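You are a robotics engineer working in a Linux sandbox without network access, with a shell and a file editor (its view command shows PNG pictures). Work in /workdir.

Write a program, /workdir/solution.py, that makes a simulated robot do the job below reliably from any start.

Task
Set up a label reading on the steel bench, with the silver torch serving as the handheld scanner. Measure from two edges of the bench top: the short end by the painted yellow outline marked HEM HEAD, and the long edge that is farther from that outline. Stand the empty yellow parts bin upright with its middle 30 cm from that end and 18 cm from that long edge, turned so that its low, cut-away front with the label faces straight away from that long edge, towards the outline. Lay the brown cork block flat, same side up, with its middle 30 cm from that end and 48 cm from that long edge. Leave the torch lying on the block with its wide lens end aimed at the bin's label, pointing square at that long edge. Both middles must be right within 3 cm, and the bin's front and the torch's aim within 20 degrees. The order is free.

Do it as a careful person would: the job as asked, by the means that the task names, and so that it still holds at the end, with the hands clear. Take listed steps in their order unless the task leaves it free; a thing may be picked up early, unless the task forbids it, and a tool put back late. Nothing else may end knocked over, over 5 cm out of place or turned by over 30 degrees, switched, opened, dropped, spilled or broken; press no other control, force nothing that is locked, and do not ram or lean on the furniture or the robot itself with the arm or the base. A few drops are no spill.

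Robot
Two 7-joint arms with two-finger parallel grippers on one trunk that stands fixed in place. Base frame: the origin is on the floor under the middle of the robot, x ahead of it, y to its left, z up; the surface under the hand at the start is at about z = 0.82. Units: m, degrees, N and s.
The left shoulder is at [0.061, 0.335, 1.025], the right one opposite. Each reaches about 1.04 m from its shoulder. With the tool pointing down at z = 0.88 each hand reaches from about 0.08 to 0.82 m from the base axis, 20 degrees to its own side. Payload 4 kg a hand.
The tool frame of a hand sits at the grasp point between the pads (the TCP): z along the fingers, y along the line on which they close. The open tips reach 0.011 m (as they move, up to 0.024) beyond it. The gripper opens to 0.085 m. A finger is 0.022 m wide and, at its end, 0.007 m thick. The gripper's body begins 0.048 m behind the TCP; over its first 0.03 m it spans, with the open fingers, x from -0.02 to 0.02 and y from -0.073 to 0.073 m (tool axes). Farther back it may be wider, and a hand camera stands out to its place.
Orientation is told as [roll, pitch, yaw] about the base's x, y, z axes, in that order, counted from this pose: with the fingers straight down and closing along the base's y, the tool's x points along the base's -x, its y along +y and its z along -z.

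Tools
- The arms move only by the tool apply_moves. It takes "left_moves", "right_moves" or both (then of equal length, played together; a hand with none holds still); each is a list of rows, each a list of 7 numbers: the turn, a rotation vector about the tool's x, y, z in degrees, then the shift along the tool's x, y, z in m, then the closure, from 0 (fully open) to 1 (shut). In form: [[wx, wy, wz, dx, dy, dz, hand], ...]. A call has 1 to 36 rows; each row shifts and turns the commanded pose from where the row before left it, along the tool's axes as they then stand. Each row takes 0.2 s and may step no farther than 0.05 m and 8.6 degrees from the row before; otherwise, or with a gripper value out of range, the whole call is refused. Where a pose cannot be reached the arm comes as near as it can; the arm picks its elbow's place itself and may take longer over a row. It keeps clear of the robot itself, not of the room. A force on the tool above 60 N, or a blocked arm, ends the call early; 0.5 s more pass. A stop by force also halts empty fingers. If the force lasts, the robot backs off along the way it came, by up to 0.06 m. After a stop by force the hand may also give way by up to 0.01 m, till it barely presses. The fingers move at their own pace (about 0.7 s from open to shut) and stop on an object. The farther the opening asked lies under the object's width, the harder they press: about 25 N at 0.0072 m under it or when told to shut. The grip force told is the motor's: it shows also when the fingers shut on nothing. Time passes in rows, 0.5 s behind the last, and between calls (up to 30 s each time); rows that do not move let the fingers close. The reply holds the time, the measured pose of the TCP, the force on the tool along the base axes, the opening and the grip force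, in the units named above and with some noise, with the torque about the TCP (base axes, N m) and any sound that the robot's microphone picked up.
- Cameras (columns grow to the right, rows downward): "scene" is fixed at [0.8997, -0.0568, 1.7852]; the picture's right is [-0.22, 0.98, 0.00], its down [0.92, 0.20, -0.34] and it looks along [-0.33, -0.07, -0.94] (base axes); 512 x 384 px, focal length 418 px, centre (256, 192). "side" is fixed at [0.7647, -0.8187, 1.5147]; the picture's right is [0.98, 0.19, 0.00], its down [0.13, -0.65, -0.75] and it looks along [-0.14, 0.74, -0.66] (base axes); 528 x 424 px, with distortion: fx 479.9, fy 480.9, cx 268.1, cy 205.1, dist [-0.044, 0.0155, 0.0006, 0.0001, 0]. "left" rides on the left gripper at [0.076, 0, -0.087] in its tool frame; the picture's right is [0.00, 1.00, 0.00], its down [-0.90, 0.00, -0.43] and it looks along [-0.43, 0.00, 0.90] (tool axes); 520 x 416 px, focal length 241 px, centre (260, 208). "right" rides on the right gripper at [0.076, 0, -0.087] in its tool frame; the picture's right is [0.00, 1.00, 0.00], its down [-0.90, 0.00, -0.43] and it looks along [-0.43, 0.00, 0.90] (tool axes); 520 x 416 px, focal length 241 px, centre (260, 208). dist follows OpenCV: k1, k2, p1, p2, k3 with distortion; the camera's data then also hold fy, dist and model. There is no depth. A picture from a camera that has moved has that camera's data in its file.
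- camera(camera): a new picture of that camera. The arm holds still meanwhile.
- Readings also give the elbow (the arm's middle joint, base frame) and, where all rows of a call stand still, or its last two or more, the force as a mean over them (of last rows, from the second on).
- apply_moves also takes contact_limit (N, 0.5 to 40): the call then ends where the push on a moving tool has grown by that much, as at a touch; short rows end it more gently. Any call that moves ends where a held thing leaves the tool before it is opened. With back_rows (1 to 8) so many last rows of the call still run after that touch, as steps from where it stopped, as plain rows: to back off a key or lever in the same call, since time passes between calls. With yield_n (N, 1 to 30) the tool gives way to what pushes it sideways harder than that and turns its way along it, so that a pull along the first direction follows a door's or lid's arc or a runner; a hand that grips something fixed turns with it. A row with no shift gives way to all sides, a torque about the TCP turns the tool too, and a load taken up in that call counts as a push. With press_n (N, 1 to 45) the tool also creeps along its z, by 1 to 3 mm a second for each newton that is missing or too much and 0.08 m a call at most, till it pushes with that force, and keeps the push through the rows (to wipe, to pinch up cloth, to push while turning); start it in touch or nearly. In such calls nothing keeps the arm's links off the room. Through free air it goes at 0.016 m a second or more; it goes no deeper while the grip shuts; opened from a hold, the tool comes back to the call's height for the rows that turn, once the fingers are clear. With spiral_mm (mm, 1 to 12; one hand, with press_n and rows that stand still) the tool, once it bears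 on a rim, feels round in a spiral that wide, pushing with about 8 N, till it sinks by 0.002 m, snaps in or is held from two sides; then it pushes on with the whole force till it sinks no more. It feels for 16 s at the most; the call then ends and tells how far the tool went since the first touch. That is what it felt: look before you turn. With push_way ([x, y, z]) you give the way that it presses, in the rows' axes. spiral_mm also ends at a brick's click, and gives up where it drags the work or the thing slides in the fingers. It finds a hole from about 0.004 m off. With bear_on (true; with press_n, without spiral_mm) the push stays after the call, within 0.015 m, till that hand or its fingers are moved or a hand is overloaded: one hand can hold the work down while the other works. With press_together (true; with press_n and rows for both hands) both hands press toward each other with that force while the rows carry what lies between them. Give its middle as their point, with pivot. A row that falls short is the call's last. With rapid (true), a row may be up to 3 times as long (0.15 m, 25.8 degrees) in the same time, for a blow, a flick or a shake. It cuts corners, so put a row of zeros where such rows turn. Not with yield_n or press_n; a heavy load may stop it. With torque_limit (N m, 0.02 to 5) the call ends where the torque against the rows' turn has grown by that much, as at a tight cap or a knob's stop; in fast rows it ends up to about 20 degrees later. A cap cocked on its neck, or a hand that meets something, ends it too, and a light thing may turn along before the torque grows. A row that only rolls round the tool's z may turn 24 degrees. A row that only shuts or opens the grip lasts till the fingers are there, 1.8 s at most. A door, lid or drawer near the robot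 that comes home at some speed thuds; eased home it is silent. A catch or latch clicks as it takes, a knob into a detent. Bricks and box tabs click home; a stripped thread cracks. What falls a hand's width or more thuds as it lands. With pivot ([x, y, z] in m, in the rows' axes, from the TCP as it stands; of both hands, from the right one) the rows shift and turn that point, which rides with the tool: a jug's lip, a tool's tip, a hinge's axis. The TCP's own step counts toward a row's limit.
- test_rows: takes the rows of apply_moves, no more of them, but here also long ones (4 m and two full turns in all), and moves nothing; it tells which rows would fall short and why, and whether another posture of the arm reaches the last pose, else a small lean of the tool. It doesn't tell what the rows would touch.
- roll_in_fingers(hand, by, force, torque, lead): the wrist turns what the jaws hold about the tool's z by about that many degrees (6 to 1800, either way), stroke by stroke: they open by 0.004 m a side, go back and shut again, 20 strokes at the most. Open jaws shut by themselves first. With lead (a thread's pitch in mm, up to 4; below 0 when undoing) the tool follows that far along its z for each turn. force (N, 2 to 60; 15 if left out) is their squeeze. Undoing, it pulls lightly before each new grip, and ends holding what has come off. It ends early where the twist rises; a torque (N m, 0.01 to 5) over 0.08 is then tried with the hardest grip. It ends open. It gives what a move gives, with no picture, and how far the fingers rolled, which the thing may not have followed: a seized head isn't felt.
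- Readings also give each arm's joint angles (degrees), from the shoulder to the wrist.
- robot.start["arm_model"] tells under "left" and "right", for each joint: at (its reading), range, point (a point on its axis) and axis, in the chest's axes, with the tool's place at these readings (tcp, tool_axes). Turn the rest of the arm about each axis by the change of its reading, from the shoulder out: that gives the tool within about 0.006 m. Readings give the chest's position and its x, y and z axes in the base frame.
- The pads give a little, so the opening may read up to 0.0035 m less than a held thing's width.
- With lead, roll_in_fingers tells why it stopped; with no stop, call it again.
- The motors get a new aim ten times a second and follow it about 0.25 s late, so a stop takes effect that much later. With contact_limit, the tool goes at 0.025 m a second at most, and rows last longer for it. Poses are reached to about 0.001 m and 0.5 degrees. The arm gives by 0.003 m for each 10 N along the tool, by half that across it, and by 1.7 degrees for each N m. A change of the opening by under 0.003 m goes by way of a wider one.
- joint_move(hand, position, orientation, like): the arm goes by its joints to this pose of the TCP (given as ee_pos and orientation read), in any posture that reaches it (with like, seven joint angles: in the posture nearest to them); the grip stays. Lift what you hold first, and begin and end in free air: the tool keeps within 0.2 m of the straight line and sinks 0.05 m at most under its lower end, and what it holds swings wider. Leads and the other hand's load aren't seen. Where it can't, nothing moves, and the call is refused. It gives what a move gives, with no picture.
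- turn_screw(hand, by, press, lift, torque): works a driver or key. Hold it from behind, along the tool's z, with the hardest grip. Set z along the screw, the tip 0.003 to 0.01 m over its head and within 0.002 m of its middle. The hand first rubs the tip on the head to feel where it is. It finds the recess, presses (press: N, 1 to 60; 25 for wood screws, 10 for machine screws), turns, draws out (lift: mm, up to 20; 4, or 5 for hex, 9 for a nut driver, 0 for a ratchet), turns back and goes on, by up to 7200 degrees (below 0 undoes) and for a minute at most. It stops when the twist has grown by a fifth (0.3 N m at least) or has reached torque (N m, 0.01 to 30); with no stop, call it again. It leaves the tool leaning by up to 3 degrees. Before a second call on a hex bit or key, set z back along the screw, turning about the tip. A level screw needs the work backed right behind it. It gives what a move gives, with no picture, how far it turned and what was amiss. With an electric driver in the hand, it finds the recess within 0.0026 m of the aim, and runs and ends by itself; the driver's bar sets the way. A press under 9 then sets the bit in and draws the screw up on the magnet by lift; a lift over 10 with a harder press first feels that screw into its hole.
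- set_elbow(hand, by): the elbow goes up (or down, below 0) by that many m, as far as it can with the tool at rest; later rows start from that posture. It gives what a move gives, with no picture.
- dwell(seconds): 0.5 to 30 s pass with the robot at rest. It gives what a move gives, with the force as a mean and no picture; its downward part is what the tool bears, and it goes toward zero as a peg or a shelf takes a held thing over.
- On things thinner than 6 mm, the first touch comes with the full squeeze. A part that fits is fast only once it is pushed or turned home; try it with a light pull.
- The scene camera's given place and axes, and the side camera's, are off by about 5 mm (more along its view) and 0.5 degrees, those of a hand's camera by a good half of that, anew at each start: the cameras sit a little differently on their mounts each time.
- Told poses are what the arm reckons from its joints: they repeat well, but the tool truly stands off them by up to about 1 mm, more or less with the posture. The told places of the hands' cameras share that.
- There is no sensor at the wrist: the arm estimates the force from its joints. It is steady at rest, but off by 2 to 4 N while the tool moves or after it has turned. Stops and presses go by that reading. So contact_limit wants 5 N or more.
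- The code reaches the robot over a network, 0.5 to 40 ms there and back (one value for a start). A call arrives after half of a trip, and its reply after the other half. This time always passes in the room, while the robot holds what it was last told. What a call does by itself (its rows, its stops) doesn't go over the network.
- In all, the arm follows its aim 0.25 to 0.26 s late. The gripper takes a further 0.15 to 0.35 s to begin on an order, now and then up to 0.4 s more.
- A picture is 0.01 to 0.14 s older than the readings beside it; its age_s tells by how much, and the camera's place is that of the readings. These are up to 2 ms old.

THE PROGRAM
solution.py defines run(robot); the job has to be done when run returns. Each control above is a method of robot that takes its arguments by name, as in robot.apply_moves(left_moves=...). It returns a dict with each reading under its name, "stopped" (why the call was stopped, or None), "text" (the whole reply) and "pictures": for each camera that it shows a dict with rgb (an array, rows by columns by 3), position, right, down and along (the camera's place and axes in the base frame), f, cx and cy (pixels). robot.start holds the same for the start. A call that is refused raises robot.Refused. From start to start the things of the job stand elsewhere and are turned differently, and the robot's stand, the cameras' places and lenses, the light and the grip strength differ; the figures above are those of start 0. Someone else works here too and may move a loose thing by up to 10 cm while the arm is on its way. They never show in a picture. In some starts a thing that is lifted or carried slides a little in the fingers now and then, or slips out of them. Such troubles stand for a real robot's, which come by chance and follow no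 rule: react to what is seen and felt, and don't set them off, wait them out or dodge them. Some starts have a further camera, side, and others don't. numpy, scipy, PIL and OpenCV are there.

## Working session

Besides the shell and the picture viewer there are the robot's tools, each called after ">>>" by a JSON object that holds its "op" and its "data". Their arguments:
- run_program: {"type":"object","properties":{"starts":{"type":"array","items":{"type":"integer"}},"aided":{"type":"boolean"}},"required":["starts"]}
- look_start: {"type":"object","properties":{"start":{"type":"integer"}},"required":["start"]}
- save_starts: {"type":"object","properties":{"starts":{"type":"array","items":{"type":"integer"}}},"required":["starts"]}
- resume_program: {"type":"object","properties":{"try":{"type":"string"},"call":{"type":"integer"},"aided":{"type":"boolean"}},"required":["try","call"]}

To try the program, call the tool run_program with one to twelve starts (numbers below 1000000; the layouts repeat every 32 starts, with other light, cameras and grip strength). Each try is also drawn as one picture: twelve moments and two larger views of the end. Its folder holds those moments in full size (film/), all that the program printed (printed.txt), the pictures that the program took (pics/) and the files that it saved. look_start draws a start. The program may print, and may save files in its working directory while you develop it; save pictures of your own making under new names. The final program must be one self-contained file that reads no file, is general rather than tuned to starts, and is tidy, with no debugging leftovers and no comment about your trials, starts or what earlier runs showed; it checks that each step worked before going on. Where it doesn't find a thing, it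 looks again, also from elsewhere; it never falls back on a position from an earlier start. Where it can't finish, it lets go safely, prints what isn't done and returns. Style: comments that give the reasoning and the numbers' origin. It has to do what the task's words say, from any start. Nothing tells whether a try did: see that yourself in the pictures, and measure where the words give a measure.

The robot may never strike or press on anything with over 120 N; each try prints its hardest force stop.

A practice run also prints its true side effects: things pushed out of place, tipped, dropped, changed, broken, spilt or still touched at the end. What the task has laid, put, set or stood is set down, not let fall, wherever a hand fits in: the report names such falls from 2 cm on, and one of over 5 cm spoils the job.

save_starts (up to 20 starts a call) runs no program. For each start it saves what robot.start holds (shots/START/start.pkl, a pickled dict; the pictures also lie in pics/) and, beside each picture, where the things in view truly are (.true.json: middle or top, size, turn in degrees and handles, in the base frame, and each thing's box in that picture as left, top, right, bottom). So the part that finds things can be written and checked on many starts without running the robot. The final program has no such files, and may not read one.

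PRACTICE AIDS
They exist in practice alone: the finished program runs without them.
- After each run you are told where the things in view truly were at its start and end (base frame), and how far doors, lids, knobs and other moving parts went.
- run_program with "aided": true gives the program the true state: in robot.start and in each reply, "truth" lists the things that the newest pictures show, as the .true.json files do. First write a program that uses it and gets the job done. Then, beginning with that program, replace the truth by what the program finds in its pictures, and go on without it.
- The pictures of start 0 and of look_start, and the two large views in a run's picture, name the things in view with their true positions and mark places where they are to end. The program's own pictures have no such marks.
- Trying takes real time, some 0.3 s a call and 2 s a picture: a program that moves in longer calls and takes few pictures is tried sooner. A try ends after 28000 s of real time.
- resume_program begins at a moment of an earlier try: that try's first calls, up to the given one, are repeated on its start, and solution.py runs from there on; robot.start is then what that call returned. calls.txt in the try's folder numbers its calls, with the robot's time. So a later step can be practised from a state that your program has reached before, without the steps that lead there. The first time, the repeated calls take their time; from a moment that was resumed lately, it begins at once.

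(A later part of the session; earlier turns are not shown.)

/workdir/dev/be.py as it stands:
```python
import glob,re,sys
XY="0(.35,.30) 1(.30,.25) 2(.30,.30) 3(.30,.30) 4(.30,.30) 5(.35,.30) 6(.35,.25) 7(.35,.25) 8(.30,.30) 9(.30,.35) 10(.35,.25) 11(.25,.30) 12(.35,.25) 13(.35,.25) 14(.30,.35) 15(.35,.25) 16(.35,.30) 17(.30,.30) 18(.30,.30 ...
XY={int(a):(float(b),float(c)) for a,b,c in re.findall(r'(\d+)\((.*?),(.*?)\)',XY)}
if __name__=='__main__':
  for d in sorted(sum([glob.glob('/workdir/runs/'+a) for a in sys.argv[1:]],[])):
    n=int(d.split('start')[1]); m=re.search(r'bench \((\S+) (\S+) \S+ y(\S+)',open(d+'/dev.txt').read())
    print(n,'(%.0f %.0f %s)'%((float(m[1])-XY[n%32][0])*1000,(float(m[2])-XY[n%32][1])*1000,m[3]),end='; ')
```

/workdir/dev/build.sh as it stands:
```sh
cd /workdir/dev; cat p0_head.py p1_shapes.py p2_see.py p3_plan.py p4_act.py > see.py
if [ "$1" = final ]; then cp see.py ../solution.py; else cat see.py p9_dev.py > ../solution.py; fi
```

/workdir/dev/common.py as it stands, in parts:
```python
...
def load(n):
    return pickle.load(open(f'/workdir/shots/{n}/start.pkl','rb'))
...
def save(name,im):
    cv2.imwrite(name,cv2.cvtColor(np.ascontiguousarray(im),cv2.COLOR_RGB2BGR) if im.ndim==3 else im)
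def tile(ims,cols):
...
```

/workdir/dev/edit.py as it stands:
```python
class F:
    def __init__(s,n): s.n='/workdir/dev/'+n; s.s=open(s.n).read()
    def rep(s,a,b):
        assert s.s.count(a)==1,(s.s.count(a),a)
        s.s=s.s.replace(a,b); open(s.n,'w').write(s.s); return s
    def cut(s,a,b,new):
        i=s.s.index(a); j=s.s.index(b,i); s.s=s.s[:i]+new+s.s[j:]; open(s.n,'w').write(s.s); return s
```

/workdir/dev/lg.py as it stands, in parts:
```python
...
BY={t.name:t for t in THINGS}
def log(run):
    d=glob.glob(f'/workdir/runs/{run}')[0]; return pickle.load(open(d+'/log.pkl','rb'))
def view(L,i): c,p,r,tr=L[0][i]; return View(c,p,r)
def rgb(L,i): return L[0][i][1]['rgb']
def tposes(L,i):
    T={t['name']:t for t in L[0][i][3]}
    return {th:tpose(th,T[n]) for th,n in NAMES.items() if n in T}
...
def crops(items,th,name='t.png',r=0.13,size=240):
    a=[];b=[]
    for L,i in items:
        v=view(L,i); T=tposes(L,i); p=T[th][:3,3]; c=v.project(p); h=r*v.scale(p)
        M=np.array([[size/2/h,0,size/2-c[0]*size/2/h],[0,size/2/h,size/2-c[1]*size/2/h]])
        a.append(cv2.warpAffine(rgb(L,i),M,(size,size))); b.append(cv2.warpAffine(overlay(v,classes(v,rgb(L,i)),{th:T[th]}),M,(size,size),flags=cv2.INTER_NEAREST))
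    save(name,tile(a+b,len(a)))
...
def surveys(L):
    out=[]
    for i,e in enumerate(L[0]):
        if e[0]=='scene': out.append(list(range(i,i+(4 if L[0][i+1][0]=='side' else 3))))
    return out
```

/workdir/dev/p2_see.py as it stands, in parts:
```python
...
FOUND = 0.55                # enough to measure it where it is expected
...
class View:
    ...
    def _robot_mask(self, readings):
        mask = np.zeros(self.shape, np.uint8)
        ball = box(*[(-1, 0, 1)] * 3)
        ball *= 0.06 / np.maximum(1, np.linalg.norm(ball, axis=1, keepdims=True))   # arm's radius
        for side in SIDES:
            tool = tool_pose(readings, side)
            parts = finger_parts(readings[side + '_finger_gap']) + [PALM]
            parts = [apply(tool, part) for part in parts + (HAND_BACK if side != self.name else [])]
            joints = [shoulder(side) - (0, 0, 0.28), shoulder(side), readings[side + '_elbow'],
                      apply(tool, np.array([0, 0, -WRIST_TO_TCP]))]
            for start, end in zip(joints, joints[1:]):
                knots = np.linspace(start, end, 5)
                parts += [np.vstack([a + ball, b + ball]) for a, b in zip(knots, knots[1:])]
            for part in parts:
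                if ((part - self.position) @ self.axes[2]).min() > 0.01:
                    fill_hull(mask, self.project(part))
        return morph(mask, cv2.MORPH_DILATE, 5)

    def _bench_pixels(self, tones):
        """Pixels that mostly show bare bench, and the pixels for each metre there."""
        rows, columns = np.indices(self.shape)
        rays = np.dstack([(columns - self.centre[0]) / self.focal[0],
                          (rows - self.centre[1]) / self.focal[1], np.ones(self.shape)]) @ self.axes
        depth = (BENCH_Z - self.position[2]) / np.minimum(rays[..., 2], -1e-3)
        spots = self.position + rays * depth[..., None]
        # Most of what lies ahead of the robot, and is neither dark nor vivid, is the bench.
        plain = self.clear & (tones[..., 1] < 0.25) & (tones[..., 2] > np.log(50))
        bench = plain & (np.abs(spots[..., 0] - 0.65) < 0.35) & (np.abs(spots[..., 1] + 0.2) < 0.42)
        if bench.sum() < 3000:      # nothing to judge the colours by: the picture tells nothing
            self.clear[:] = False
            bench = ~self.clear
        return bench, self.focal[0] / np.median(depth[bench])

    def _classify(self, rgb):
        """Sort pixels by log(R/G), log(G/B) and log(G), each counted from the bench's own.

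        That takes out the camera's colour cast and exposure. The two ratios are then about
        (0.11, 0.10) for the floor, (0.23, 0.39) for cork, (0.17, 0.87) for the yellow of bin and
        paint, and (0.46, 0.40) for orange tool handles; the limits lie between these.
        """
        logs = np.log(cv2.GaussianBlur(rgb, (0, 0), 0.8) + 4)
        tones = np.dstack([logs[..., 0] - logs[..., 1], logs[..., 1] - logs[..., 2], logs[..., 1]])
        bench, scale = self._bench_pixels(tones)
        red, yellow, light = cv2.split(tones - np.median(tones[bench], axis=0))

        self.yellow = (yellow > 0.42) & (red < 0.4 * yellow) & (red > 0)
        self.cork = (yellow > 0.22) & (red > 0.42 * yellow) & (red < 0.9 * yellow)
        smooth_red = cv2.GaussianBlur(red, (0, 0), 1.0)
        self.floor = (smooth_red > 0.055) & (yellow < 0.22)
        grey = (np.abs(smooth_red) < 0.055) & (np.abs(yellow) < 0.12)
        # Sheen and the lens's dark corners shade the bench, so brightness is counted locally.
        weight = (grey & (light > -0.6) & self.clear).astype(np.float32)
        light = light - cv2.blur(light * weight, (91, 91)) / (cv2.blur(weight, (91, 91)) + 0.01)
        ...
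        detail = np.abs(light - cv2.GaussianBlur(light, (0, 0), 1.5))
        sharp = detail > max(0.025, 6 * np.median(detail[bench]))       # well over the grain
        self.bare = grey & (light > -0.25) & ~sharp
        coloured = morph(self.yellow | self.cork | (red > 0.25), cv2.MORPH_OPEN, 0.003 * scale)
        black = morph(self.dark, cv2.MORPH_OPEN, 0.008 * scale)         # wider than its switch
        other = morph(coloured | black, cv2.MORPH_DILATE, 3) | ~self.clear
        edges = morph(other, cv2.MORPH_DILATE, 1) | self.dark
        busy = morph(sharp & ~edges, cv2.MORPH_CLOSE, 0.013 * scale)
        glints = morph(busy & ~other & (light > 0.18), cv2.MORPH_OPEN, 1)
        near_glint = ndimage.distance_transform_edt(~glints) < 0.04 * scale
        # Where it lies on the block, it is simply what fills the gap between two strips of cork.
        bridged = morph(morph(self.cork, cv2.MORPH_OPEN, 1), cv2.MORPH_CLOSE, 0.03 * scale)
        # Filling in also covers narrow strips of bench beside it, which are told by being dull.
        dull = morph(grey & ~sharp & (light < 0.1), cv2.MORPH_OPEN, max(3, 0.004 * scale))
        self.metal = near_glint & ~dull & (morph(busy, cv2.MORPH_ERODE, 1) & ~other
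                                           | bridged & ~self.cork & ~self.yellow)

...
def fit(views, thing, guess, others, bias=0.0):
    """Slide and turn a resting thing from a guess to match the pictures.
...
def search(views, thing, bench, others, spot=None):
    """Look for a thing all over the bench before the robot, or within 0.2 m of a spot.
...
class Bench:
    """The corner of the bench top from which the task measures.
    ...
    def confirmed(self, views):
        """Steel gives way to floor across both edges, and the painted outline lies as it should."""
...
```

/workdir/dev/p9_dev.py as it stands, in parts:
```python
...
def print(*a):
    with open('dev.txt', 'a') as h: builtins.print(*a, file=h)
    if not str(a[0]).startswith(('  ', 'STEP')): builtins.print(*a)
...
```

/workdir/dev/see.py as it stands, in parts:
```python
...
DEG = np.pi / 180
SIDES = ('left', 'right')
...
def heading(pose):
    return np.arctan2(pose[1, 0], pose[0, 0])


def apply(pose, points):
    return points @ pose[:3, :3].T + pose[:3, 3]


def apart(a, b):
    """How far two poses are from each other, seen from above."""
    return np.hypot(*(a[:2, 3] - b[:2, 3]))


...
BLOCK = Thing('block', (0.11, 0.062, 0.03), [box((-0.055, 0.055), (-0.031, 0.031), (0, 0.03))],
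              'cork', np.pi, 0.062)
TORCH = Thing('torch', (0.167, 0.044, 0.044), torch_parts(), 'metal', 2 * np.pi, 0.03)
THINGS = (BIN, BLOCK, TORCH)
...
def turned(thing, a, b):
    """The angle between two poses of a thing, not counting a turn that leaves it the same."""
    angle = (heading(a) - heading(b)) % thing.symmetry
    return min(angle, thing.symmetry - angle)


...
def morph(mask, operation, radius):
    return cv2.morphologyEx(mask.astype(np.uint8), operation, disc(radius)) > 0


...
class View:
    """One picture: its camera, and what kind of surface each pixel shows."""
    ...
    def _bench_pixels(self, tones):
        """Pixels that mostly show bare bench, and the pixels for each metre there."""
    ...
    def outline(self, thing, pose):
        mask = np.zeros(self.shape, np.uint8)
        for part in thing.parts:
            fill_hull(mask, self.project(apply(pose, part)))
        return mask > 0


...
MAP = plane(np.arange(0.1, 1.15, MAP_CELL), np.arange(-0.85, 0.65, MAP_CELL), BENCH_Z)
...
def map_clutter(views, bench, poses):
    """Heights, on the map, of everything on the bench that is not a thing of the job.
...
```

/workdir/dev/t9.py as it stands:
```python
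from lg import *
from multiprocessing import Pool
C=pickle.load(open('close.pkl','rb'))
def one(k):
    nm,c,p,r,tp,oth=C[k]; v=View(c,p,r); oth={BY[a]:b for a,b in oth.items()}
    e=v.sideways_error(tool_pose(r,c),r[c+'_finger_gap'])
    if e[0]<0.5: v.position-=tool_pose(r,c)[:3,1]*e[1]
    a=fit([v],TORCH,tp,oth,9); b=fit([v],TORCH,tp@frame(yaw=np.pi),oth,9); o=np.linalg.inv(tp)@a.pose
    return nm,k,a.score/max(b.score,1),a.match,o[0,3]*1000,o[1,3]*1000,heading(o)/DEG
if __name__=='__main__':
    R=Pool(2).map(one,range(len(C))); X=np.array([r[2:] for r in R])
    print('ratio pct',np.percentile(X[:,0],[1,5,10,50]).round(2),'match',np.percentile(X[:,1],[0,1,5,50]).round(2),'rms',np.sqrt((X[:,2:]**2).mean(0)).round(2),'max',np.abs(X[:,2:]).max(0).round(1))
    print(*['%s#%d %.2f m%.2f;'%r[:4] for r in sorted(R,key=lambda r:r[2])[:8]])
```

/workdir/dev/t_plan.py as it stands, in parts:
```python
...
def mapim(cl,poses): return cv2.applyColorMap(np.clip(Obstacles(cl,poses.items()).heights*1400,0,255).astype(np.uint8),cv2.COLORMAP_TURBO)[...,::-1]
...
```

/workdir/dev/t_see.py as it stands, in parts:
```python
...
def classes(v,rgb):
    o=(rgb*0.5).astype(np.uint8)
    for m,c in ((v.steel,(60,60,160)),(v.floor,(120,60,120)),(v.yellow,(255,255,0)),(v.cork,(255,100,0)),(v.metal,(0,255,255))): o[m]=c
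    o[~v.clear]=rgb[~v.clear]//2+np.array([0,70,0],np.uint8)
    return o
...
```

View /workdir/runs/020_start3213/film.png

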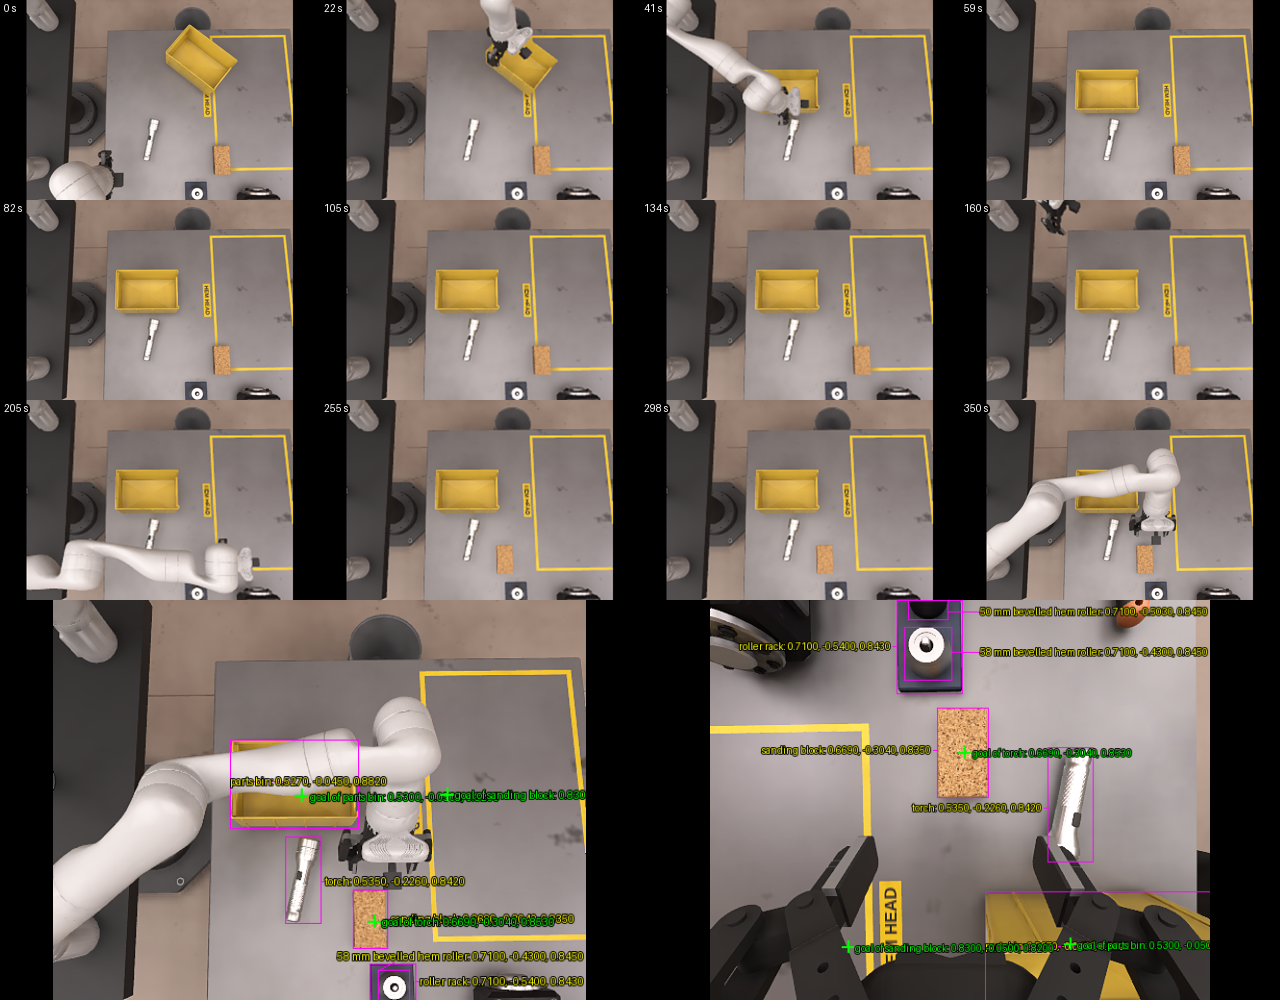

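```bash
cd /workdir/dev; cp ../solution.py bak/final_v1.py; sh build.sh; ls ../runs/020_start3213/pics | grep png | tr '\n' ' ' | cut -c1-700
```

```text
000_left.png 000_right.png 000_scene.png 000_side.png 005_scene.png 006_side.png 007_left.png 008_right.png 011_left.png 014_left.png 027_left.png 030_scene.png 031_side.png 032_left.png 033_right.png 036_right.png 038_scene.png 039_side.png 040_left.png 041_right.png 043_right.png 047_right.png 051_right.png 054_scene.png 055_side.png 056_left.png 057_right.png 059_right.png 063_right.png 067_left.png 071_right.png 075_right.png 079_left.png 083_right.png 087_right.png 089_scene.png 090_side.png 091_left.png 092_right.png 094_right.png 098_right.png 102_left.png 105_right.png 109_right.png 113_left.png 116_right.png 120_right.png 124_right.png 127_right.png 134_right.png 136_scene.png 137_s
```

>>> {"op": "run_program", "data": {"starts": [3213], "aided": true}}

```text
start 3213: the program ran to its end; ended at 350 s after 175 calls; force stops 0; side effects: none; picture: runs/021_start3213/film.png
truly, at the start (base frame, m): parts bin middle [0.734, 0.081, 0.882], turned 50.0 degrees; sanding block middle [0.814, -0.308, 0.835], turned -90.0 degrees; torch middle [0.535, -0.226, 0.842], turned 76.0 degrees; cross screwdriver middle [0.45, -0.569, 0.835], turned -90.0 degrees; 58 mm bevelled hem roller middle [0.71, -0.43, 0.845], turned -90.0 degrees; 50 mm bevelled hem roller middle [0.71, -0.503, 0.845], turned -90.0 degrees
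truly, at the end (base frame, m): parts bin middle [0.524, -0.044, 0.882], turned 90.0 degrees; sanding block middle [0.675, -0.311, 0.835], turned -80.0 degrees; torch middle [0.482, -0.288, 0.842], turned 80.0 degrees; 58 mm bevelled hem roller middle [0.71, -0.43, 0.845], turned -90.0 degrees; 50 mm bevelled hem roller middle [0.71, -0.503, 0.845], turned -90.0 degrees; roller rack middle [0.71, -0.54, 0.843], turned -90.0 degrees; 50 mm flat hem roller middle [0.71, -0.577, 0.845], turned -90.0 degrees; cross screwdriver middle [0.45, -0.569, 0.835], turned -90.0 degrees
Looking again: the block is not where it was.
Looking again: the block is not where it was.
Looking again: the block is not to be seen.
Looking again: the block is not where it was.
Looking again: the block is not where it was.
Looking again: the block is not where it was.
Looking again: the block is not where it was.
Stopped: the block is not where it was. Not in place: block, torch.
```

```bash
cd /workdir/dev; export OMP_NUM_THREADS=1 OPENBLAS_NUM_THREADS=1; python3 - <<'EOF'
from lg import *
L=log('021_start3213'); I=[(n-1,m) for nm,n,nv,th,g,p,m,o in L[1] if nm=='fit_resting' and th=='block' and nv==1 and BLOCK in tposes(L,n-1)]
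print([(i,round(float(m),2)) for i,m in I])
J=sorted(set(i for i,m in I if 0.1<m)); J=[J[0],J[1],J[len(J)//2],J[-1]]
crops([(L,i) for i in J],BLOCK,r=0.1,size=220)
for i in J:
    v=view(L,i); im=rgb(L,i).astype('f4'); logs=np.log(cv2.GaussianBlur(im,(0,0),.8)+4); t=np.dstack([logs[...,0]-logs[...,1],logs[...,1]-logs[...,2],logs[...,1]]); b,_=v._bench_pixels(t); t-=np.median(t[b],0)
    m=morph(v.outline(BLOCK,tposes(L,i)[BLOCK]),cv2.MORPH_ERODE,4)&v.clear
    print(i,'bench',np.median(im[b],0),'cork',np.median(im[m],0),'red',np.percentile(t[m][:,0],[10,50,90]).round(2),'yel',np.percentile(t[m][:,1],[10,50,90]).round(2),'ratio',np.percentile(t[m][:,0]/t[m][:,1],[10,50,90]).round(2))
EOF
```

```text
[(12, 0.23), (17, 0.92), (18, 0.25), (23, 0.34), (23, 0.0), (24, 0.0), (24, 0.07), (24, 0.0), (25, 0.2), (25, 0.29), (26, 0.0), (26, 0.0), (26, 0.0), (27, 0.0), (28, 0.22), (29, 0.0), (29, 0.21), (29, 0.0), (30, 0.49), (30, 0.0), (30, 0.0), (35, 0.4), (35, 0.0), (36, 0.36), (36, 0.0), (37, 0.2), (37, 0.3), (37, 0.0), (38, 0.0), (38, 0.0), (38, 0.0), (39, 0.0), (40, 0.0), (40, 0.19), (41, 0.0), (41, 0.0), (41, 0.17), (42, 0.57), (42, 0.0), (42, 0.01), (43, 0.82), (44, 0.82), (45, 0.05), (50, 0.0), (50, 0.0), (50, 0.0), (51, 0.0), (51, 0.0), (51, 0.0), (52, 0.21), (52, 0.28), (52, 0.13), (53, 0.0), (53, 0.0), (53, 0.0), (54, 0.63), (54, 0.0), (55, 0.01), (60, 0.0), (60, 0.0), (60, 0.0), (61, 0.0), (61, 0.0), (62, 0.21), (62, 0.3), (63, 0.0), (63, 0.0), (63, 0.0), (64, 0.72), (64, 0.0), (65, 0.04), (70, 0.0), (70, 0.0), (70, 0.0), (71, 0.0), (71, 0.0), (72, 0.22), (72, 0.29), (73, 0.0), (73, 0.0), (73, 0.0), (74, 0.68), (74, 0.0), (75, 0.01)]
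12 bench [184. 163. 157.] cork [255. 209. 138.] red [0.02 0.08 0.14] yel [0.34 0.37 0.4 ] ratio [0.07 0.22 0.37]
17 bench [169. 150. 145.] cork [254. 195. 130.] red [0.1  0.15 0.2 ] yel [0.34 0.36 0.39] ratio [0.28 0.41 0.53]
40 bench [190. 175. 170.] cork [250. 184. 121.] red [0.17 0.21 0.33] yel [0.35 0.38 0.55] ratio [0.48 0.56 0.62]
74 bench [218. 195. 186.] cork [254. 220. 144.] red [-0.02  0.04  0.26] yel [0.34 0.37 0.39] ratio [-0.06  0.1   0.71]
```

View /workdir/dev/t.png

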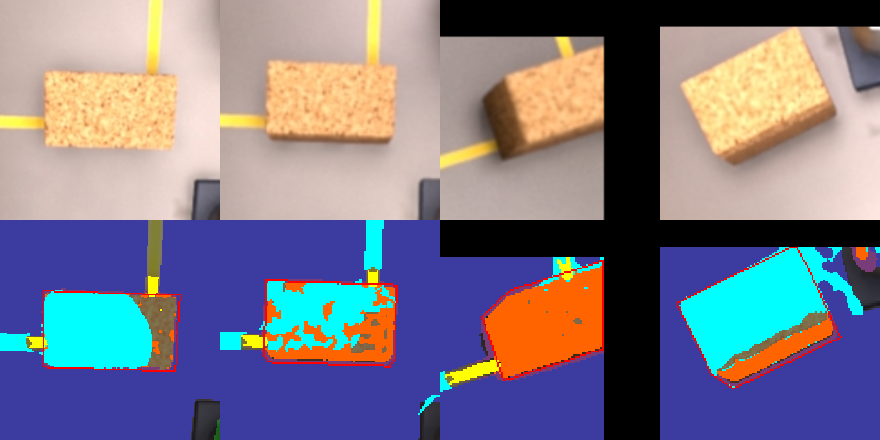

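```bash
cd /workdir/dev; export OMP_NUM_THREADS=1 OPENBLAS_NUM_THREADS=1; python3 - <<'EOF'
from lg import *
R={}
for n in sorted(map(int,os.listdir('../shots'))):
    s=load(n)
    for c,p in s['pictures'].items():
        v=View(c,p,s); im=p['rgb'].astype('f4'); b=v.bare&v.clear
        med=np.median(im[b],0); g=im[...,1]; noise=np.median(np.abs(g-cv2.GaussianBlur(g,(0,0),2))[b])*1.48
        R.setdefault('hand' if v.on_hand else c,[]).append((n,med[1],np.log(med[0]/med[1]),np.log(med[1]/med[2]),noise))
for c,X in R.items():
    X=np.array(X); print(c,len(X),*[f'{nm} {np.percentile(X[:,k],[0,5,50,95,100]).round(2)}' for k,nm in ((1,'G'),(2,'r'),(3,'y'),(4,'noise'))],'\n   dark',X[X[:,1].argsort()[:3],0],'bright',X[X[:,1].argsort()[-4:],0],'noisy',X[X[:,4].argsort()[-3:],0])
im=cv2.imread('../runs/021_start3213/pics/000_right.png'); print(np.median(im[:200].reshape(-1,3),0))
EOF
```

```text
scene 92 G [ 99.   125.   144.   162.45 190.  ] r [-0.07  0.01  0.06  0.1   0.19] y [-0.07 -0.05  0.    0.04  0.06] noise [0.76 0.8  1.3  2.28 2.51] 
   dark [5.051e+03 2.000e+00 3.000e+00] bright [5050.   26. 5020. 5033.] noisy [5011. 5042.    8.]
hand 184 G [nan nan nan nan nan] r [nan nan nan nan nan] y [nan nan nan nan nan] noise [nan nan nan nan nan] 
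   dark [28. 12. 19.] bright [  26. 5002. 5039. 5005.] noisy [  26.   20. 5039.]
side 92 G [ 95.  100.  118.5 151.9 162. ] r [0.01 0.03 0.08 0.12 0.19] y [-0.05 -0.03  0.01  0.05  0.07] noise [0.78 0.8  1.37 2.48 2.58] 
   dark [5024. 5033. 5004.] bright [5023. 5028. 5026. 5027.] noisy [5057.   16. 5013.]
[153. 170. 198.]
numpy/_core/fromnumeric.py:3860: RuntimeWarning: Mean of empty slice.
  return _methods._mean(a, axis=axis, dtype=dtype,
numpy/_core/_methods.py:136: RuntimeWarning: invalid value encountered in divide
  ret = um.true_divide(
numpy/_core/_methods.py:144: RuntimeWarning: invalid value encountered in divide
  ret = ret.dtype.type(ret / rcount)
```

```bash
cd /workdir/dev; export OMP_NUM_THREADS=1 OPENBLAS_NUM_THREADS=1; python3 -W ignore - <<'EOF'
from lg import *
np.set_printoptions(suppress=True,precision=2)
X=[]
for n in sorted(map(int,os.listdir('../shots'))):
    s=load(n)
    for c in SIDES:
        p=s['pictures'][c]; v=View(c,p,s); im=p['rgb'].astype('f4'); b=v.bare&v.clear
        if not b.any(): print('blind',n,c,np.median(im[:200].reshape(-1,3),0)); continue
        med=np.median(im[b],0); g=im[...,1]; noise=np.median(np.abs(g-cv2.GaussianBlur(g,(0,0),2))[b])*1.48
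        X.append((n+(c=='right')*.5,med[1],np.log(med[0]/med[1]),np.log(med[1]/med[2]),noise))
X=np.array(X)
for k,nm in ((1,'G'),(2,'r'),(3,'y'),(4,'noise')): o=X[:,k].argsort(); print(nm,np.percentile(X[:,k],[0,5,50,95,100]),X[o[:3],0],X[o[-4:],0],X[o[-4:],k])
EOF
```

```text
blind 7 left [144. 120. 107.]
blind 13 left [145. 121. 106.]
blind 20 left [133. 110.  99.]
blind 26 left [144. 125. 115.]
blind 5002 left [129. 110. 101.]
blind 5005 left [143. 120. 108.]
blind 5007 left [112.  99.  94.]
blind 5030 left [147. 115.  99.]
blind 5031 left [147. 123. 110.]
blind 5034 left [135. 111.  98.]
blind 5039 left [122. 102.  92.]
blind 5044 left [152. 132. 123.]
blind 5046 left [123. 101.  91.]
blind 5050 left [133. 115. 105.]
G [ 94.   114.   132.5  152.55 168.  ] [28.  12.5 19.5] [5043.    21.  5022.5   19. ] [163. 164. 164. 168.]
r [-0.02  0.02  0.07  0.12  0.21] [5033. 5048.    9.] [  11.  5039.5 5020.5   28. ] [0.18 0.18 0.2  0.21]
y [-0.08 -0.03  0.    0.05  0.12] [5033.    14.5 5016. ] [5039.5 5027.  5032.    28. ] [0.07 0.08 0.09 0.12]
noise [0.69 0.77 1.29 2.33 2.54] [5010.    26.5 5045.5] [5047.5 5003.5 5026.  5007.5] [2.46 2.47 2.49 2.54]
```

```bash
cd /workdir/dev; export OMP_NUM_THREADS=1 OPENBLAS_NUM_THREADS=1
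cat > mk2.py <<'EOF'
from lg import *
C=[]; rng=np.random.default_rng(0)
for d in sorted(sum([glob.glob('/workdir/runs/'+a) for a in ('00[89]*','010*','01[78]*','02[1-9]*')],[])):
    if not os.path.exists(d+'/log.pkl'): continue
    L=log(os.path.basename(d)); seen=set(); mine={}
    for nm,n,nv,th,guess,pose,m,oth in L[1]:
        if nm=='fit_resting' and nv==1 and (n,th) not in seen:
            c,p,r,tr=L[0][n-1]; T=tposes(L,n-1); t=BY[th]
            if t not in T or apart(T[t],guess)>0.03 or r[c+'_finger_gap']<0.01 or r[c+'_ee_pos'][2]>1.09: continue
            seen.add((n,th)); tp=T[t]; tp[2,3]=0.85 if t is TORCH and [x for x in tr if x['name']=='torch'][0]['centre'][2]>0.856 else 0.82
            mine.setdefault(th,[]).append((d.split('/')[-1].replace('_start',':')+f'/{n-1}',th,c,p,{k:v for k,v in r.items() if k.startswith(SIDES)},tp,oth))
    for th,v in mine.items(): C+=[v[i] for i in rng.permutation(len(v))[:(6 if '021_' in d else 1 if th=='bin' else 2)]]
pickle.dump(C,open('close2.pkl','wb')); print(len(C))
EOF
cat > t15.py <<'EOF'
from lg import *
from multiprocessing import Pool
C=pickle.load(open('close2.pkl','rb'))
def make(k,level):
    nm,th,c,p,r,tp,oth=C[k]; v=View(c,p,r)
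    if not level: return v,p['rgb']
    near=morph(v.outline(BY[th],tp),cv2.MORPH_DILATE,40)&v.steel&v.clear&~v.metal
    g=level/np.percentile(p['rgb'][near][:,1],70)*np.array([(1,1,1),(1.06,1,.95),(.95,1,1.05)][k%3])
    im=np.clip(p['rgb']*g,0,255).astype('u1'); return View(c,{**p,'rgb':im},r),im
def one(a):
    k,level=a; nm,th,c,p,r,tp,oth=C[k]; v,_=make(k,level); oth={BY[a]:b for a,b in oth.items()}; t=BY[th]
    a=fit([v],t,tp,oth,0.06 if t is TORCH else 0.01)
    return th,k,a.match,apart(a.pose,tp)*1000,turned(t,a.pose,tp)/DEG
if __name__=='__main__':
  P=Pool(2)
  for level in map(int,sys.argv[1:]):
    R=P.map(one,[(k,level) for k in range(len(C)) if not(0<level<190 and C[k][0][:3]=='021')]); out=f'{level:3d}'
    for th in BY:
        X=np.array([r[1:] for r in R if r[0]==th]); bad=X[(X[:,1]<FOUND)|(X[:,2]>13)|(X[:,3]>9)]
        out+=f' | {th} m{np.percentile(X[:,1],[0,10,50]).round(2)} e{np.median(X[:,2]):.1f} bad {len(bad)}/{len(X)} {bad[:3,0].astype(int)}'
    print(out,flush=True)
EOF
python3 mk2.py; time python3 t15.py 0 80 180 200 220 240
cat > e.py <<'EOF'
from edit import F
f=F('p2_see.py')
f.rep("    def _bench_pixels(self, tones):","    def _bench_pixels(self, tones, clipped):")
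f.rep("        plain = self.clear & (tones","        plain = self.clear & ~clipped & (tones")
f.rep("""        bench, scale = self._bench_pixels(tones)
        red, yellow, light = cv2.split(tones - np.median(tones[bench], axis=0))
""","""        clipped = logs > np.log(254)
        bench, scale = self._bench_pixels(tones, clipped.any(axis=2))
        red, yellow, light = cv2.split(tones - np.median(tones[bench], axis=0))
        # In glare the red channel is the first to clip. There it is taken to go with the yellow.
        red = np.where(clipped[..., 0], np.maximum(red, np.clip(0.6 * yellow, 0, 0.23)), red)
""")
f.rep("busy & ~other & (light > 0.18),","busy & ~other & ((light > 0.18) | clipped[..., 1]),")
EOF
python3 e.py; sh build.sh; python3 t15.py 0 80 180 200 220 240
```

```text
199
  0 | bin m[0.75 0.88 0.92] e3.0 bad 0/41 [] | block m[0.01 0.87 0.93] e3.0 bad 5/82 [ 71 193 195] | torch m[0.72 0.83 0.88] e3.0 bad 0/76 []
 80 | bin m[0.76 0.88 0.92] e3.0 bad 0/38 [] | block m[0.84 0.9  0.93] e3.0 bad 1/76 [71] | torch m[0.72 0.84 0.89] e3.0 bad 0/76 []
180 | bin m[0.75 0.87 0.93] e3.2 bad 0/38 [] | block m[0.44 0.86 0.92] e3.1 bad 2/76 [ 71 166] | torch m[0.72 0.83 0.89] e3.0 bad 0/76 []
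200 | bin m[0.54 0.83 0.92] e3.2 bad 1/41 [55] | block m[0.01 0.59 0.86] e3.0 bad 8/82 [ 51  71 147] | torch m[0.72 0.83 0.89] e3.0 bad 0/76 []
220 | bin m[0.52 0.67 0.86] e3.2 bad 2/41 [10 55] | block m[0.01 0.21 0.64] e3.0 bad 34/82 [ 1  9 12] | torch m[0.65 0.79 0.87] e3.1 bad 3/76 [119 149 158]
240 | bin m[0.4  0.49 0.73] e3.0 bad 9/41 [10 40 55] | block m[0.   0.05 0.34] e4.0 bad 63/82 [1 2 9] | torch m[0.   0.35 0.77] e4.0 bad 29/76 [ 5  6 20]
  0 | bin m[0.75 0.88 0.92] e3.0 bad 0/41 [] | block m[0.74 0.88 0.93] e3.0 bad 1/82 [71] | torch m[0.72 0.83 0.88] e3.0 bad 0/76 []
 80 | bin m[0.76 0.88 0.92] e3.0 bad 0/38 [] | block m[0.84 0.9  0.93] e3.0 bad 1/76 [71] | torch m[0.72 0.84 0.89] e3.0 bad 0/76 []
180 | bin m[0.75 0.88 0.92] e2.9 bad 0/38 [] | block m[0.79 0.88 0.93] e3.0 bad 1/76 [71] | torch m[0.72 0.83 0.88] e3.0 bad 0/76 []
200 | bin m[0.76 0.88 0.92] e2.8 bad 0/41 [] | block m[0.01 0.83 0.91] e2.9 bad 4/82 [ 71 195 196] | torch m[0.72 0.83 0.89] e3.0 bad 0/76 []
220 | bin m[0.77 0.89 0.93] e2.2 bad 0/41 [] | block m[0.01 0.82 0.89] e2.8 bad 2/82 [ 71 195] | torch m[0.69 0.82 0.88] e3.1 bad 0/76 []
240 | bin m[0.82 0.89 0.93] e2.2 bad 0/41 [] | block m[0.63 0.79 0.88] e3.0 bad 1/82 [71] | torch m[0.6  0.73 0.84] e3.0 bad 0/76 []
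real	1m39.457s
user	2m53.803s
sys	0m14.207s
```

```bash
cd /workdir/dev; export OMP_NUM_THREADS=1 OPENBLAS_NUM_THREADS=1; python3 - <<'EOF'
from t15 import *
np.set_printoptions(suppress=True,precision=2)
M=np.array([np.percentile(c[3]['rgb'].reshape(-1,3),99.97,axis=0) for c in C if c[1]=='torch']); print(np.percentile(M,[0,10,25,50,75],axis=0))
print(C[71][0],one((71,0)))
for k,c in enumerate(C):
    if c[1]=='torch':
        im=c[3]['rgb']; h=np.bincount(im[...,1].ravel()//8,minlength=32)
        j=[i for i in range(24,31) if h[i]>1.5*h[i-2]+50 and h[i]>2*h[31] and h[i]<3000]
        if j: print(c[0],h[22:])
EOF
```

```text
[[207.   201.   198.  ]
 [233.5  235.   234.55]
 [247.   243.75 238.78]
 [255.   255.   255.  ]
 [255.   255.   255.  ]]
009:17/12 ('block', 71, np.float64(0.9594666984108089), np.float64(17.268162999485504), np.float64(2.0834828913848122))
008:10/37 [3287  981 1973 1703 1741 1393  462  151   67  774]
008:20/39 [318 265 211 290 366 475 755 977  38   0]
008:20/38 [496 145  90 110 134 238 270 232   0   0]
009:11/27 [ 357  513 1074 1174  449  429  378  239  434  572]
009:11/30 [1326 2053 2176  656   77   88  154  197  274  222]
009:12/38 [203 165 228 236 396 939 277 235  36   0]
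009:12/30 [ 369  502  608 1155  496  259    0    0    0    0]
009:16/34 [1154  548  741  673 1514  778  375  290  228  744]
009:16/36 [ 601 1009 1820 1836 1207 1180  640  158   48  561]
009:17/30 [907 684 273 154 183 210 478 431   0   0]
009:21/22 [13283 10271  4433   497   473  1813  2647  2167  1097   889]
009:29/11 [647 145 223 251 103 140 167 228 597  32]
009:8/25 [15732 11657  4809  1022  1467  2423  2896  1638   242   890]
010:32/36 [922 402 273 236 210 247 372 550  18   0]
010:38/10 [ 632  507  293  270  289  343  524  757 1492   50]
010:54/24 [ 864 2462 1685 2107  761  258   74   43   52  684]
010:56/24 [ 998 1558  971   80   95  102  147  216  234   49]
010:57/22 [996 649 748 423 161 138 250 270 389   6]
010:59/27 [2398 1670 1453  656 1263 1284  452   95  131  551]
010:60/28 [15182  6643  1541   640  1268  1869  2086  1404    66   867]
010:62/27 [698 525 267 255 206 230 346 520  75   0]
010:62/28 [ 186  214  269  247  260  443  753 1218  478    0]
017:5009/31 [3278  542  617  735  683  277  134  740  552   16]
017:5031/38 [3491 1156  916  434  318  314  678  505    2    0]
017:5031/30 [ 561  894 1017  312  103  173  433  743   62    1]
017:5053/73 [10803   736   473  1567  2575  2051  1250   310    63   764]
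018:5027/30 [1350 1877 1282 2021  462  117  232  487    0    0]
```

```bash
cd /workdir/dev; export OMP_NUM_THREADS=1 OPENBLAS_NUM_THREADS=1
cat > e.py <<'EOF'
from edit import F
f=F('p2_see.py')
f.rep("""        # In glare the red channel is the first to clip. There it is taken to go with the yellow.
        red = np.where(clipped[..., 0], np.maximum(red, np.clip(0.6 * yellow, 0, 0.23)), red)
""","""        # In glare, red is the first channel to clip; in a dim camera from about 210 on. There it
        # is taken to be no less than cork would have with that much yellow.
        glare = logs[..., 0] > np.log(210)
        red[glare] = np.maximum(red, np.clip(0.6 * yellow, 0, 0.23))[glare]
""")
f=F('t15.py')
f.rep("im=np.clip(p['rgb']*g,0,255).astype('u1')","im=(np.clip(p['rgb']*g,0,255)*(0.85 if level%2 else 1)).astype('u1')")
EOF
python3 e.py; sh build.sh; python3 t15.py 0 180 200 201 220 221 240; python3 t9.py
```

```text
  0 | bin m[0.77 0.88 0.93] e3.0 bad 0/41 [] | block m[0.86 0.89 0.93] e2.9 bad 1/82 [71] | torch m[0.72 0.83 0.88] e3.0 bad 0/76 []
180 | bin m[0.77 0.89 0.93] e2.5 bad 0/38 [] | block m[0.84 0.89 0.93] e3.0 bad 1/76 [71] | torch m[0.72 0.83 0.89] e3.0 bad 0/76 []
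200 | bin m[0.78 0.89 0.93] e2.2 bad 0/41 [] | block m[0.83 0.88 0.92] e2.9 bad 1/82 [71] | torch m[0.72 0.83 0.89] e3.0 bad 0/76 []
201 | bin m[0.76 0.89 0.92] e2.2 bad 0/41 [] | block m[0.01 0.85 0.91] e2.9 bad 4/82 [ 71 195 196] | torch m[0.72 0.83 0.89] e3.0 bad 0/76 []
220 | bin m[0.81 0.89 0.93] e2.2 bad 0/41 [] | block m[0.82 0.88 0.91] e3.0 bad 1/82 [71] | torch m[0.69 0.82 0.88] e3.0 bad 0/76 []
221 | bin m[0.78 0.89 0.93] e2.2 bad 0/41 [] | block m[0.01 0.84 0.9 ] e3.0 bad 2/82 [ 71 195] | torch m[0.49 0.61 0.86] e3.2 bad 13/76 [29 33 43]
240 | bin m[0.82 0.89 0.92] e3.0 bad 0/41 [] | block m[0.78 0.87 0.9 ] e3.0 bad 1/82 [71] | torch m[0.57 0.74 0.84] e3.0 bad 0/76 []
ratio pct [1.06 1.14 1.16 1.27] match [0.   0.73 0.77 0.88] rms [2.82 2.03 1.7 ] max [9.  8.  6.2]
013:55/34#332 0.00 m0.00; 013:19/108#328 1.02 m0.76; 010:59/31#177 1.03 m0.80; 013:19/102#326 1.06 m0.78; 013:19/46#306 1.07 m0.84; 011:19/48#197 1.07 m0.81; 013:19/95#323 1.08 m0.78; 013:19/90#322 1.08 m0.79;
```

```bash
cd /workdir/dev; export OMP_NUM_THREADS=1 OPENBLAS_NUM_THREADS=1
cat > e.py <<'EOF'
from edit import F
f=F('p2_see.py')
f.rep("""        clipped = logs > np.log(254)
        bench, scale = self._bench_pixels(tones, clipped.any(axis=2))
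""","""        bench, scale = self._bench_pixels(tones, clipped=rgb.max(axis=2) > 250)
""")
f.rep("""        glare = logs[..., 0] > np.log(210)
        red[glare] = np.maximum(red, np.clip(0.6 * yellow, 0, 0.23))[glare]
""","""        glare = logs > np.log(210)
        red = np.where(glare[..., 0], np.maximum(red, np.clip(0.6 * yellow, 0, 0.23)), red)
""")
f.rep("| clipped[..., 1])","| glare[..., 1])")
EOF
python3 e.py; sh build.sh; python3 t15.py 0 220 221 240
cat > t16.py <<'EOF'
from lg import *
from be import XY
from multiprocessing import Pool
D=[os.path.basename(d) for d in sorted(sum([glob.glob('/workdir/runs/'+a) for a in ('00[89]*','010*','017_start5*','021*')],[]))]
def one(a):
    d,gain=a; L=log(d); n=int(d.split('start')[1]); S=surveys(L); out=[]; rng=np.random.default_rng(n)
    for s in (S[0],S[-1]):
        T={}
        for i in range(s[-1]+1): T.update(tposes(L,i))
        V=[View(c,{**p,'rgb':np.clip(p['rgb']*gain*np.exp(rng.normal(0,.03,3)),0,255).astype('u1')},r) for c,p,r,_ in (L[0][i] for i in s)]
        if s is S[0]:
            b=Bench(V); e=np.abs(b.corner[:2,3]-XY[n%32]).max()
            if e>0.012 or not b.confirmed(V): out.append(f'bench {e:.3f} {b.confirmed(V)}')
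        poses={}
        for th in THINGS:
            g=search(V,th,b,poses); poses[th]=g.pose
            if apart(g.pose,T[th])>0.02 or g.match<(0.6 if s is S[0] else 0.4): out.append(f'{th.name}{s[0]} e{apart(g.pose,T[th]):.3f} m{g.match:.2f}')
        cl=map_clutter(V,b,poses); loc=apply(np.linalg.inv(b.corner),MAP); zone=(loc[...,0]<0.62)&(loc[...,1]>-0.58)
        if (cl[zone]>0).sum()>20: out.append(f'clutter{s[0]} {(cl[zone]>0).sum()} at {loc[zone&(cl>0)].mean(0)[:2].round(2)}')
    return d,out
if __name__=='__main__':
  P=Pool(2)
  for gain in map(float,sys.argv[1:]):
    print('gain',gain,*[f"{d.split('start')[1]}: {', '.join(o)};" for d,o in P.map(one,[(d,gain) for d in D]) if o],flush=True)
EOF
timeout 480 python3 t16.py 1 1.35
```

```text
  0 | bin m[0.77 0.88 0.93] e3.0 bad 0/41 [] | block m[0.86 0.89 0.93] e2.9 bad 1/82 [71] | torch m[0.72 0.83 0.88] e3.0 bad 0/76 []
220 | bin m[0.81 0.89 0.93] e2.2 bad 0/41 [] | block m[0.82 0.88 0.91] e3.0 bad 1/82 [71] | torch m[0.69 0.82 0.88] e3.0 bad 0/76 []
221 | bin m[0.78 0.89 0.93] e2.2 bad 0/41 [] | block m[0.01 0.84 0.9 ] e3.0 bad 2/82 [ 71 195] | torch m[0.72 0.82 0.89] e3.0 bad 0/76 []
240 | bin m[0.82 0.89 0.92] e3.0 bad 0/41 [] | block m[0.82 0.87 0.9 ] e3.0 bad 1/82 [71] | torch m[0.58 0.74 0.84] e3.0 bad 0/76 []
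gain 1.0 13: torch51 e0.329 m0.63; 2: torch39 e0.299 m0.46; 20: torch42 e0.237 m0.00; 3: torch23 e0.290 m0.61; 4: clutter0 23 at [ 0.61 -0.03], torch60 e0.329 m0.08, clutter60 24 at [ 0.61 -0.03]; 6: torch62 e0.568 m0.00; 9: torch47 e0.308 m0.56; 16: torch37 e0.282 m0.00; 17: torch34 e0.306 m0.51; 19: torch23 e0.115 m0.13; 21: torch23 e0.321 m0.49; 8: torch26 e0.292 m0.54; 37: torch38 e0.133 m0.10; 54: torch25 e0.132 m0.07; 55: torch25 e0.303 m0.27; 56: torch25 e0.256 m0.27; 57: torch25 e0.329 m0.54; 59: clutter0 23 at [ 0.09 -0.46], torch28 e0.290 m0.44, clutter28 26 at [ 0.34 -0.32]; 60: torch29 e0.135 m0.12; 62: torch30 e0.176 m0.08; 5009: clutter0 52 at [ 0.31 -0.29], torch34 e0.336 m0.36, clutter34 42 at [ 0.33 -0.22]; 5044: torch40 e0.344 m0.27, clutter40 149 at [ 0.58 -0.08]; 5053: torch74 e0.312 m0.04;
gain 1.35 13: torch51 e0.332 m0.54, clutter51 23 at [ 0.51 -0.02]; 2: torch39 e0.326 m0.47; 20: torch42 e0.240 m0.00; 3: clutter0 24 at [ 0.41 -0.58], torch23 e0.300 m0.49, clutter23 28 at [ 0.37 -0.58]; 4: clutter0 23 at [ 0.61 -0.03], torch60 e0.644 m0.17, clutter60 21 at [ 0.61 -0.03]; 5: clutter0 23 at [ 0.43 -0.34]; 6: torch62 e0.568 m0.00; 9: clutter0 23 at [ 0.6  -0.57], torch47 e0.357 m0.32; 16: torch37 e0.282 m0.00; 17: torch34 e0.260 m0.00; 19: torch23 e0.097 m0.18; 21: torch23 e0.068 m0.30; 37: torch38 e0.127 m0.08; 54: torch25 e0.082 m0.19; 55: torch25 e0.297 m0.37; 56: torch25 e0.293 m0.58; 57: torch25 e0.307 m0.12; 59: clutter0 26 at [ 0.08 -0.41], torch28 e0.272 m0.39, clutter28 32 at [ 0.39 -0.37]; 60: torch29 e0.135 m0.10; 62: torch30 e0.420 m0.42, clutter30 22 at [ 0.51 -0.46]; 5009: clutter0 55 at [ 0.41 -0.25], torch34 e0.255 m0.00, clutter34 41 at [ 0.48 -0.18]; 5044: clutter0 21 at [ 0.6  -0.57], torch40 e0.061 m0.20, clutter40 148 at [ 0.58 -0.1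 ]; 5053: torch74 e0.067 m0.32, clutter74 69 at [ 0.58 -0.03]; 3213: bench 0.318 True, clutter0 2798 at [ 0.19 -0.29], clutter66 2518 at [ 0.2  -0.29];
```

```bash
cd /workdir/dev; export OMP_NUM_THREADS=1 OPENBLAS_NUM_THREADS=1; python3 - <<'EOF'
from lg import *
from t_plan import mapim
ims=[]
for d,gain,k in (('021_start3213',1.35,0),('017_start5009',1,0),('017_start5044',1,-1)):
    L=log(d); s=surveys(L)[k]; T={}; rng=np.random.default_rng(3213)
    for i in range(s[-1]+1): T.update(tposes(L,i))
    P=[(c,{**p,'rgb':np.clip(p['rgb']*gain*(np.exp(rng.normal(0,.03,3)) if gain>1 else 1),0,255).astype('u1')},r) for c,p,r,_ in (L[0][i] for i in s)]
    V=[View(*p) for p in P]; b=Bench(V); print(b.corner[:2,3],heading(b.corner)/DEG); cl=map_clutter(V,b,T)
    lab,n=ndimage.label(cl>0); print([(int((lab==i).sum()),MAP[lab==i].mean(0)[:2].round(2).tolist()) for i in range(1,n+1) if MAP[lab==i].mean(0)[1]>-.3 and MAP[lab==i].mean(0)[0]<1.0])
    sz=lambda im:cv2.resize(im,(250,200),interpolation=cv2.INTER_AREA)
    if gain>1: ims+=[sz(p[1]['rgb']) for p in P]+[np.zeros((200,250,3),'u1')]
    ims+=[sz(classes(v,p[1]['rgb'])) for v,p in zip(V,P)]+[sz(mapim(cl,T).copy())]
save('t.png',tile(ims,5))
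EOF
```

```text
[0.03 0.25] 0.0
[(591, [0.14, 0.12]), (1822, [0.23, -0.08]), (26, [0.2, 0.08]), (5, [0.26, -0.19]), (5, [0.3, 0.2]), (78, [0.33, 0.09]), (78, [0.36, -0.1]), (11, [0.36, 0.21]), (8, [0.36, 0.23])]
[0.3 0.3] 0.0
[(138, [0.93, 0.26])]
[0.35 0.35] -0.5
[(133, [0.93, 0.32]), (16, [0.94, -0.23])]
```

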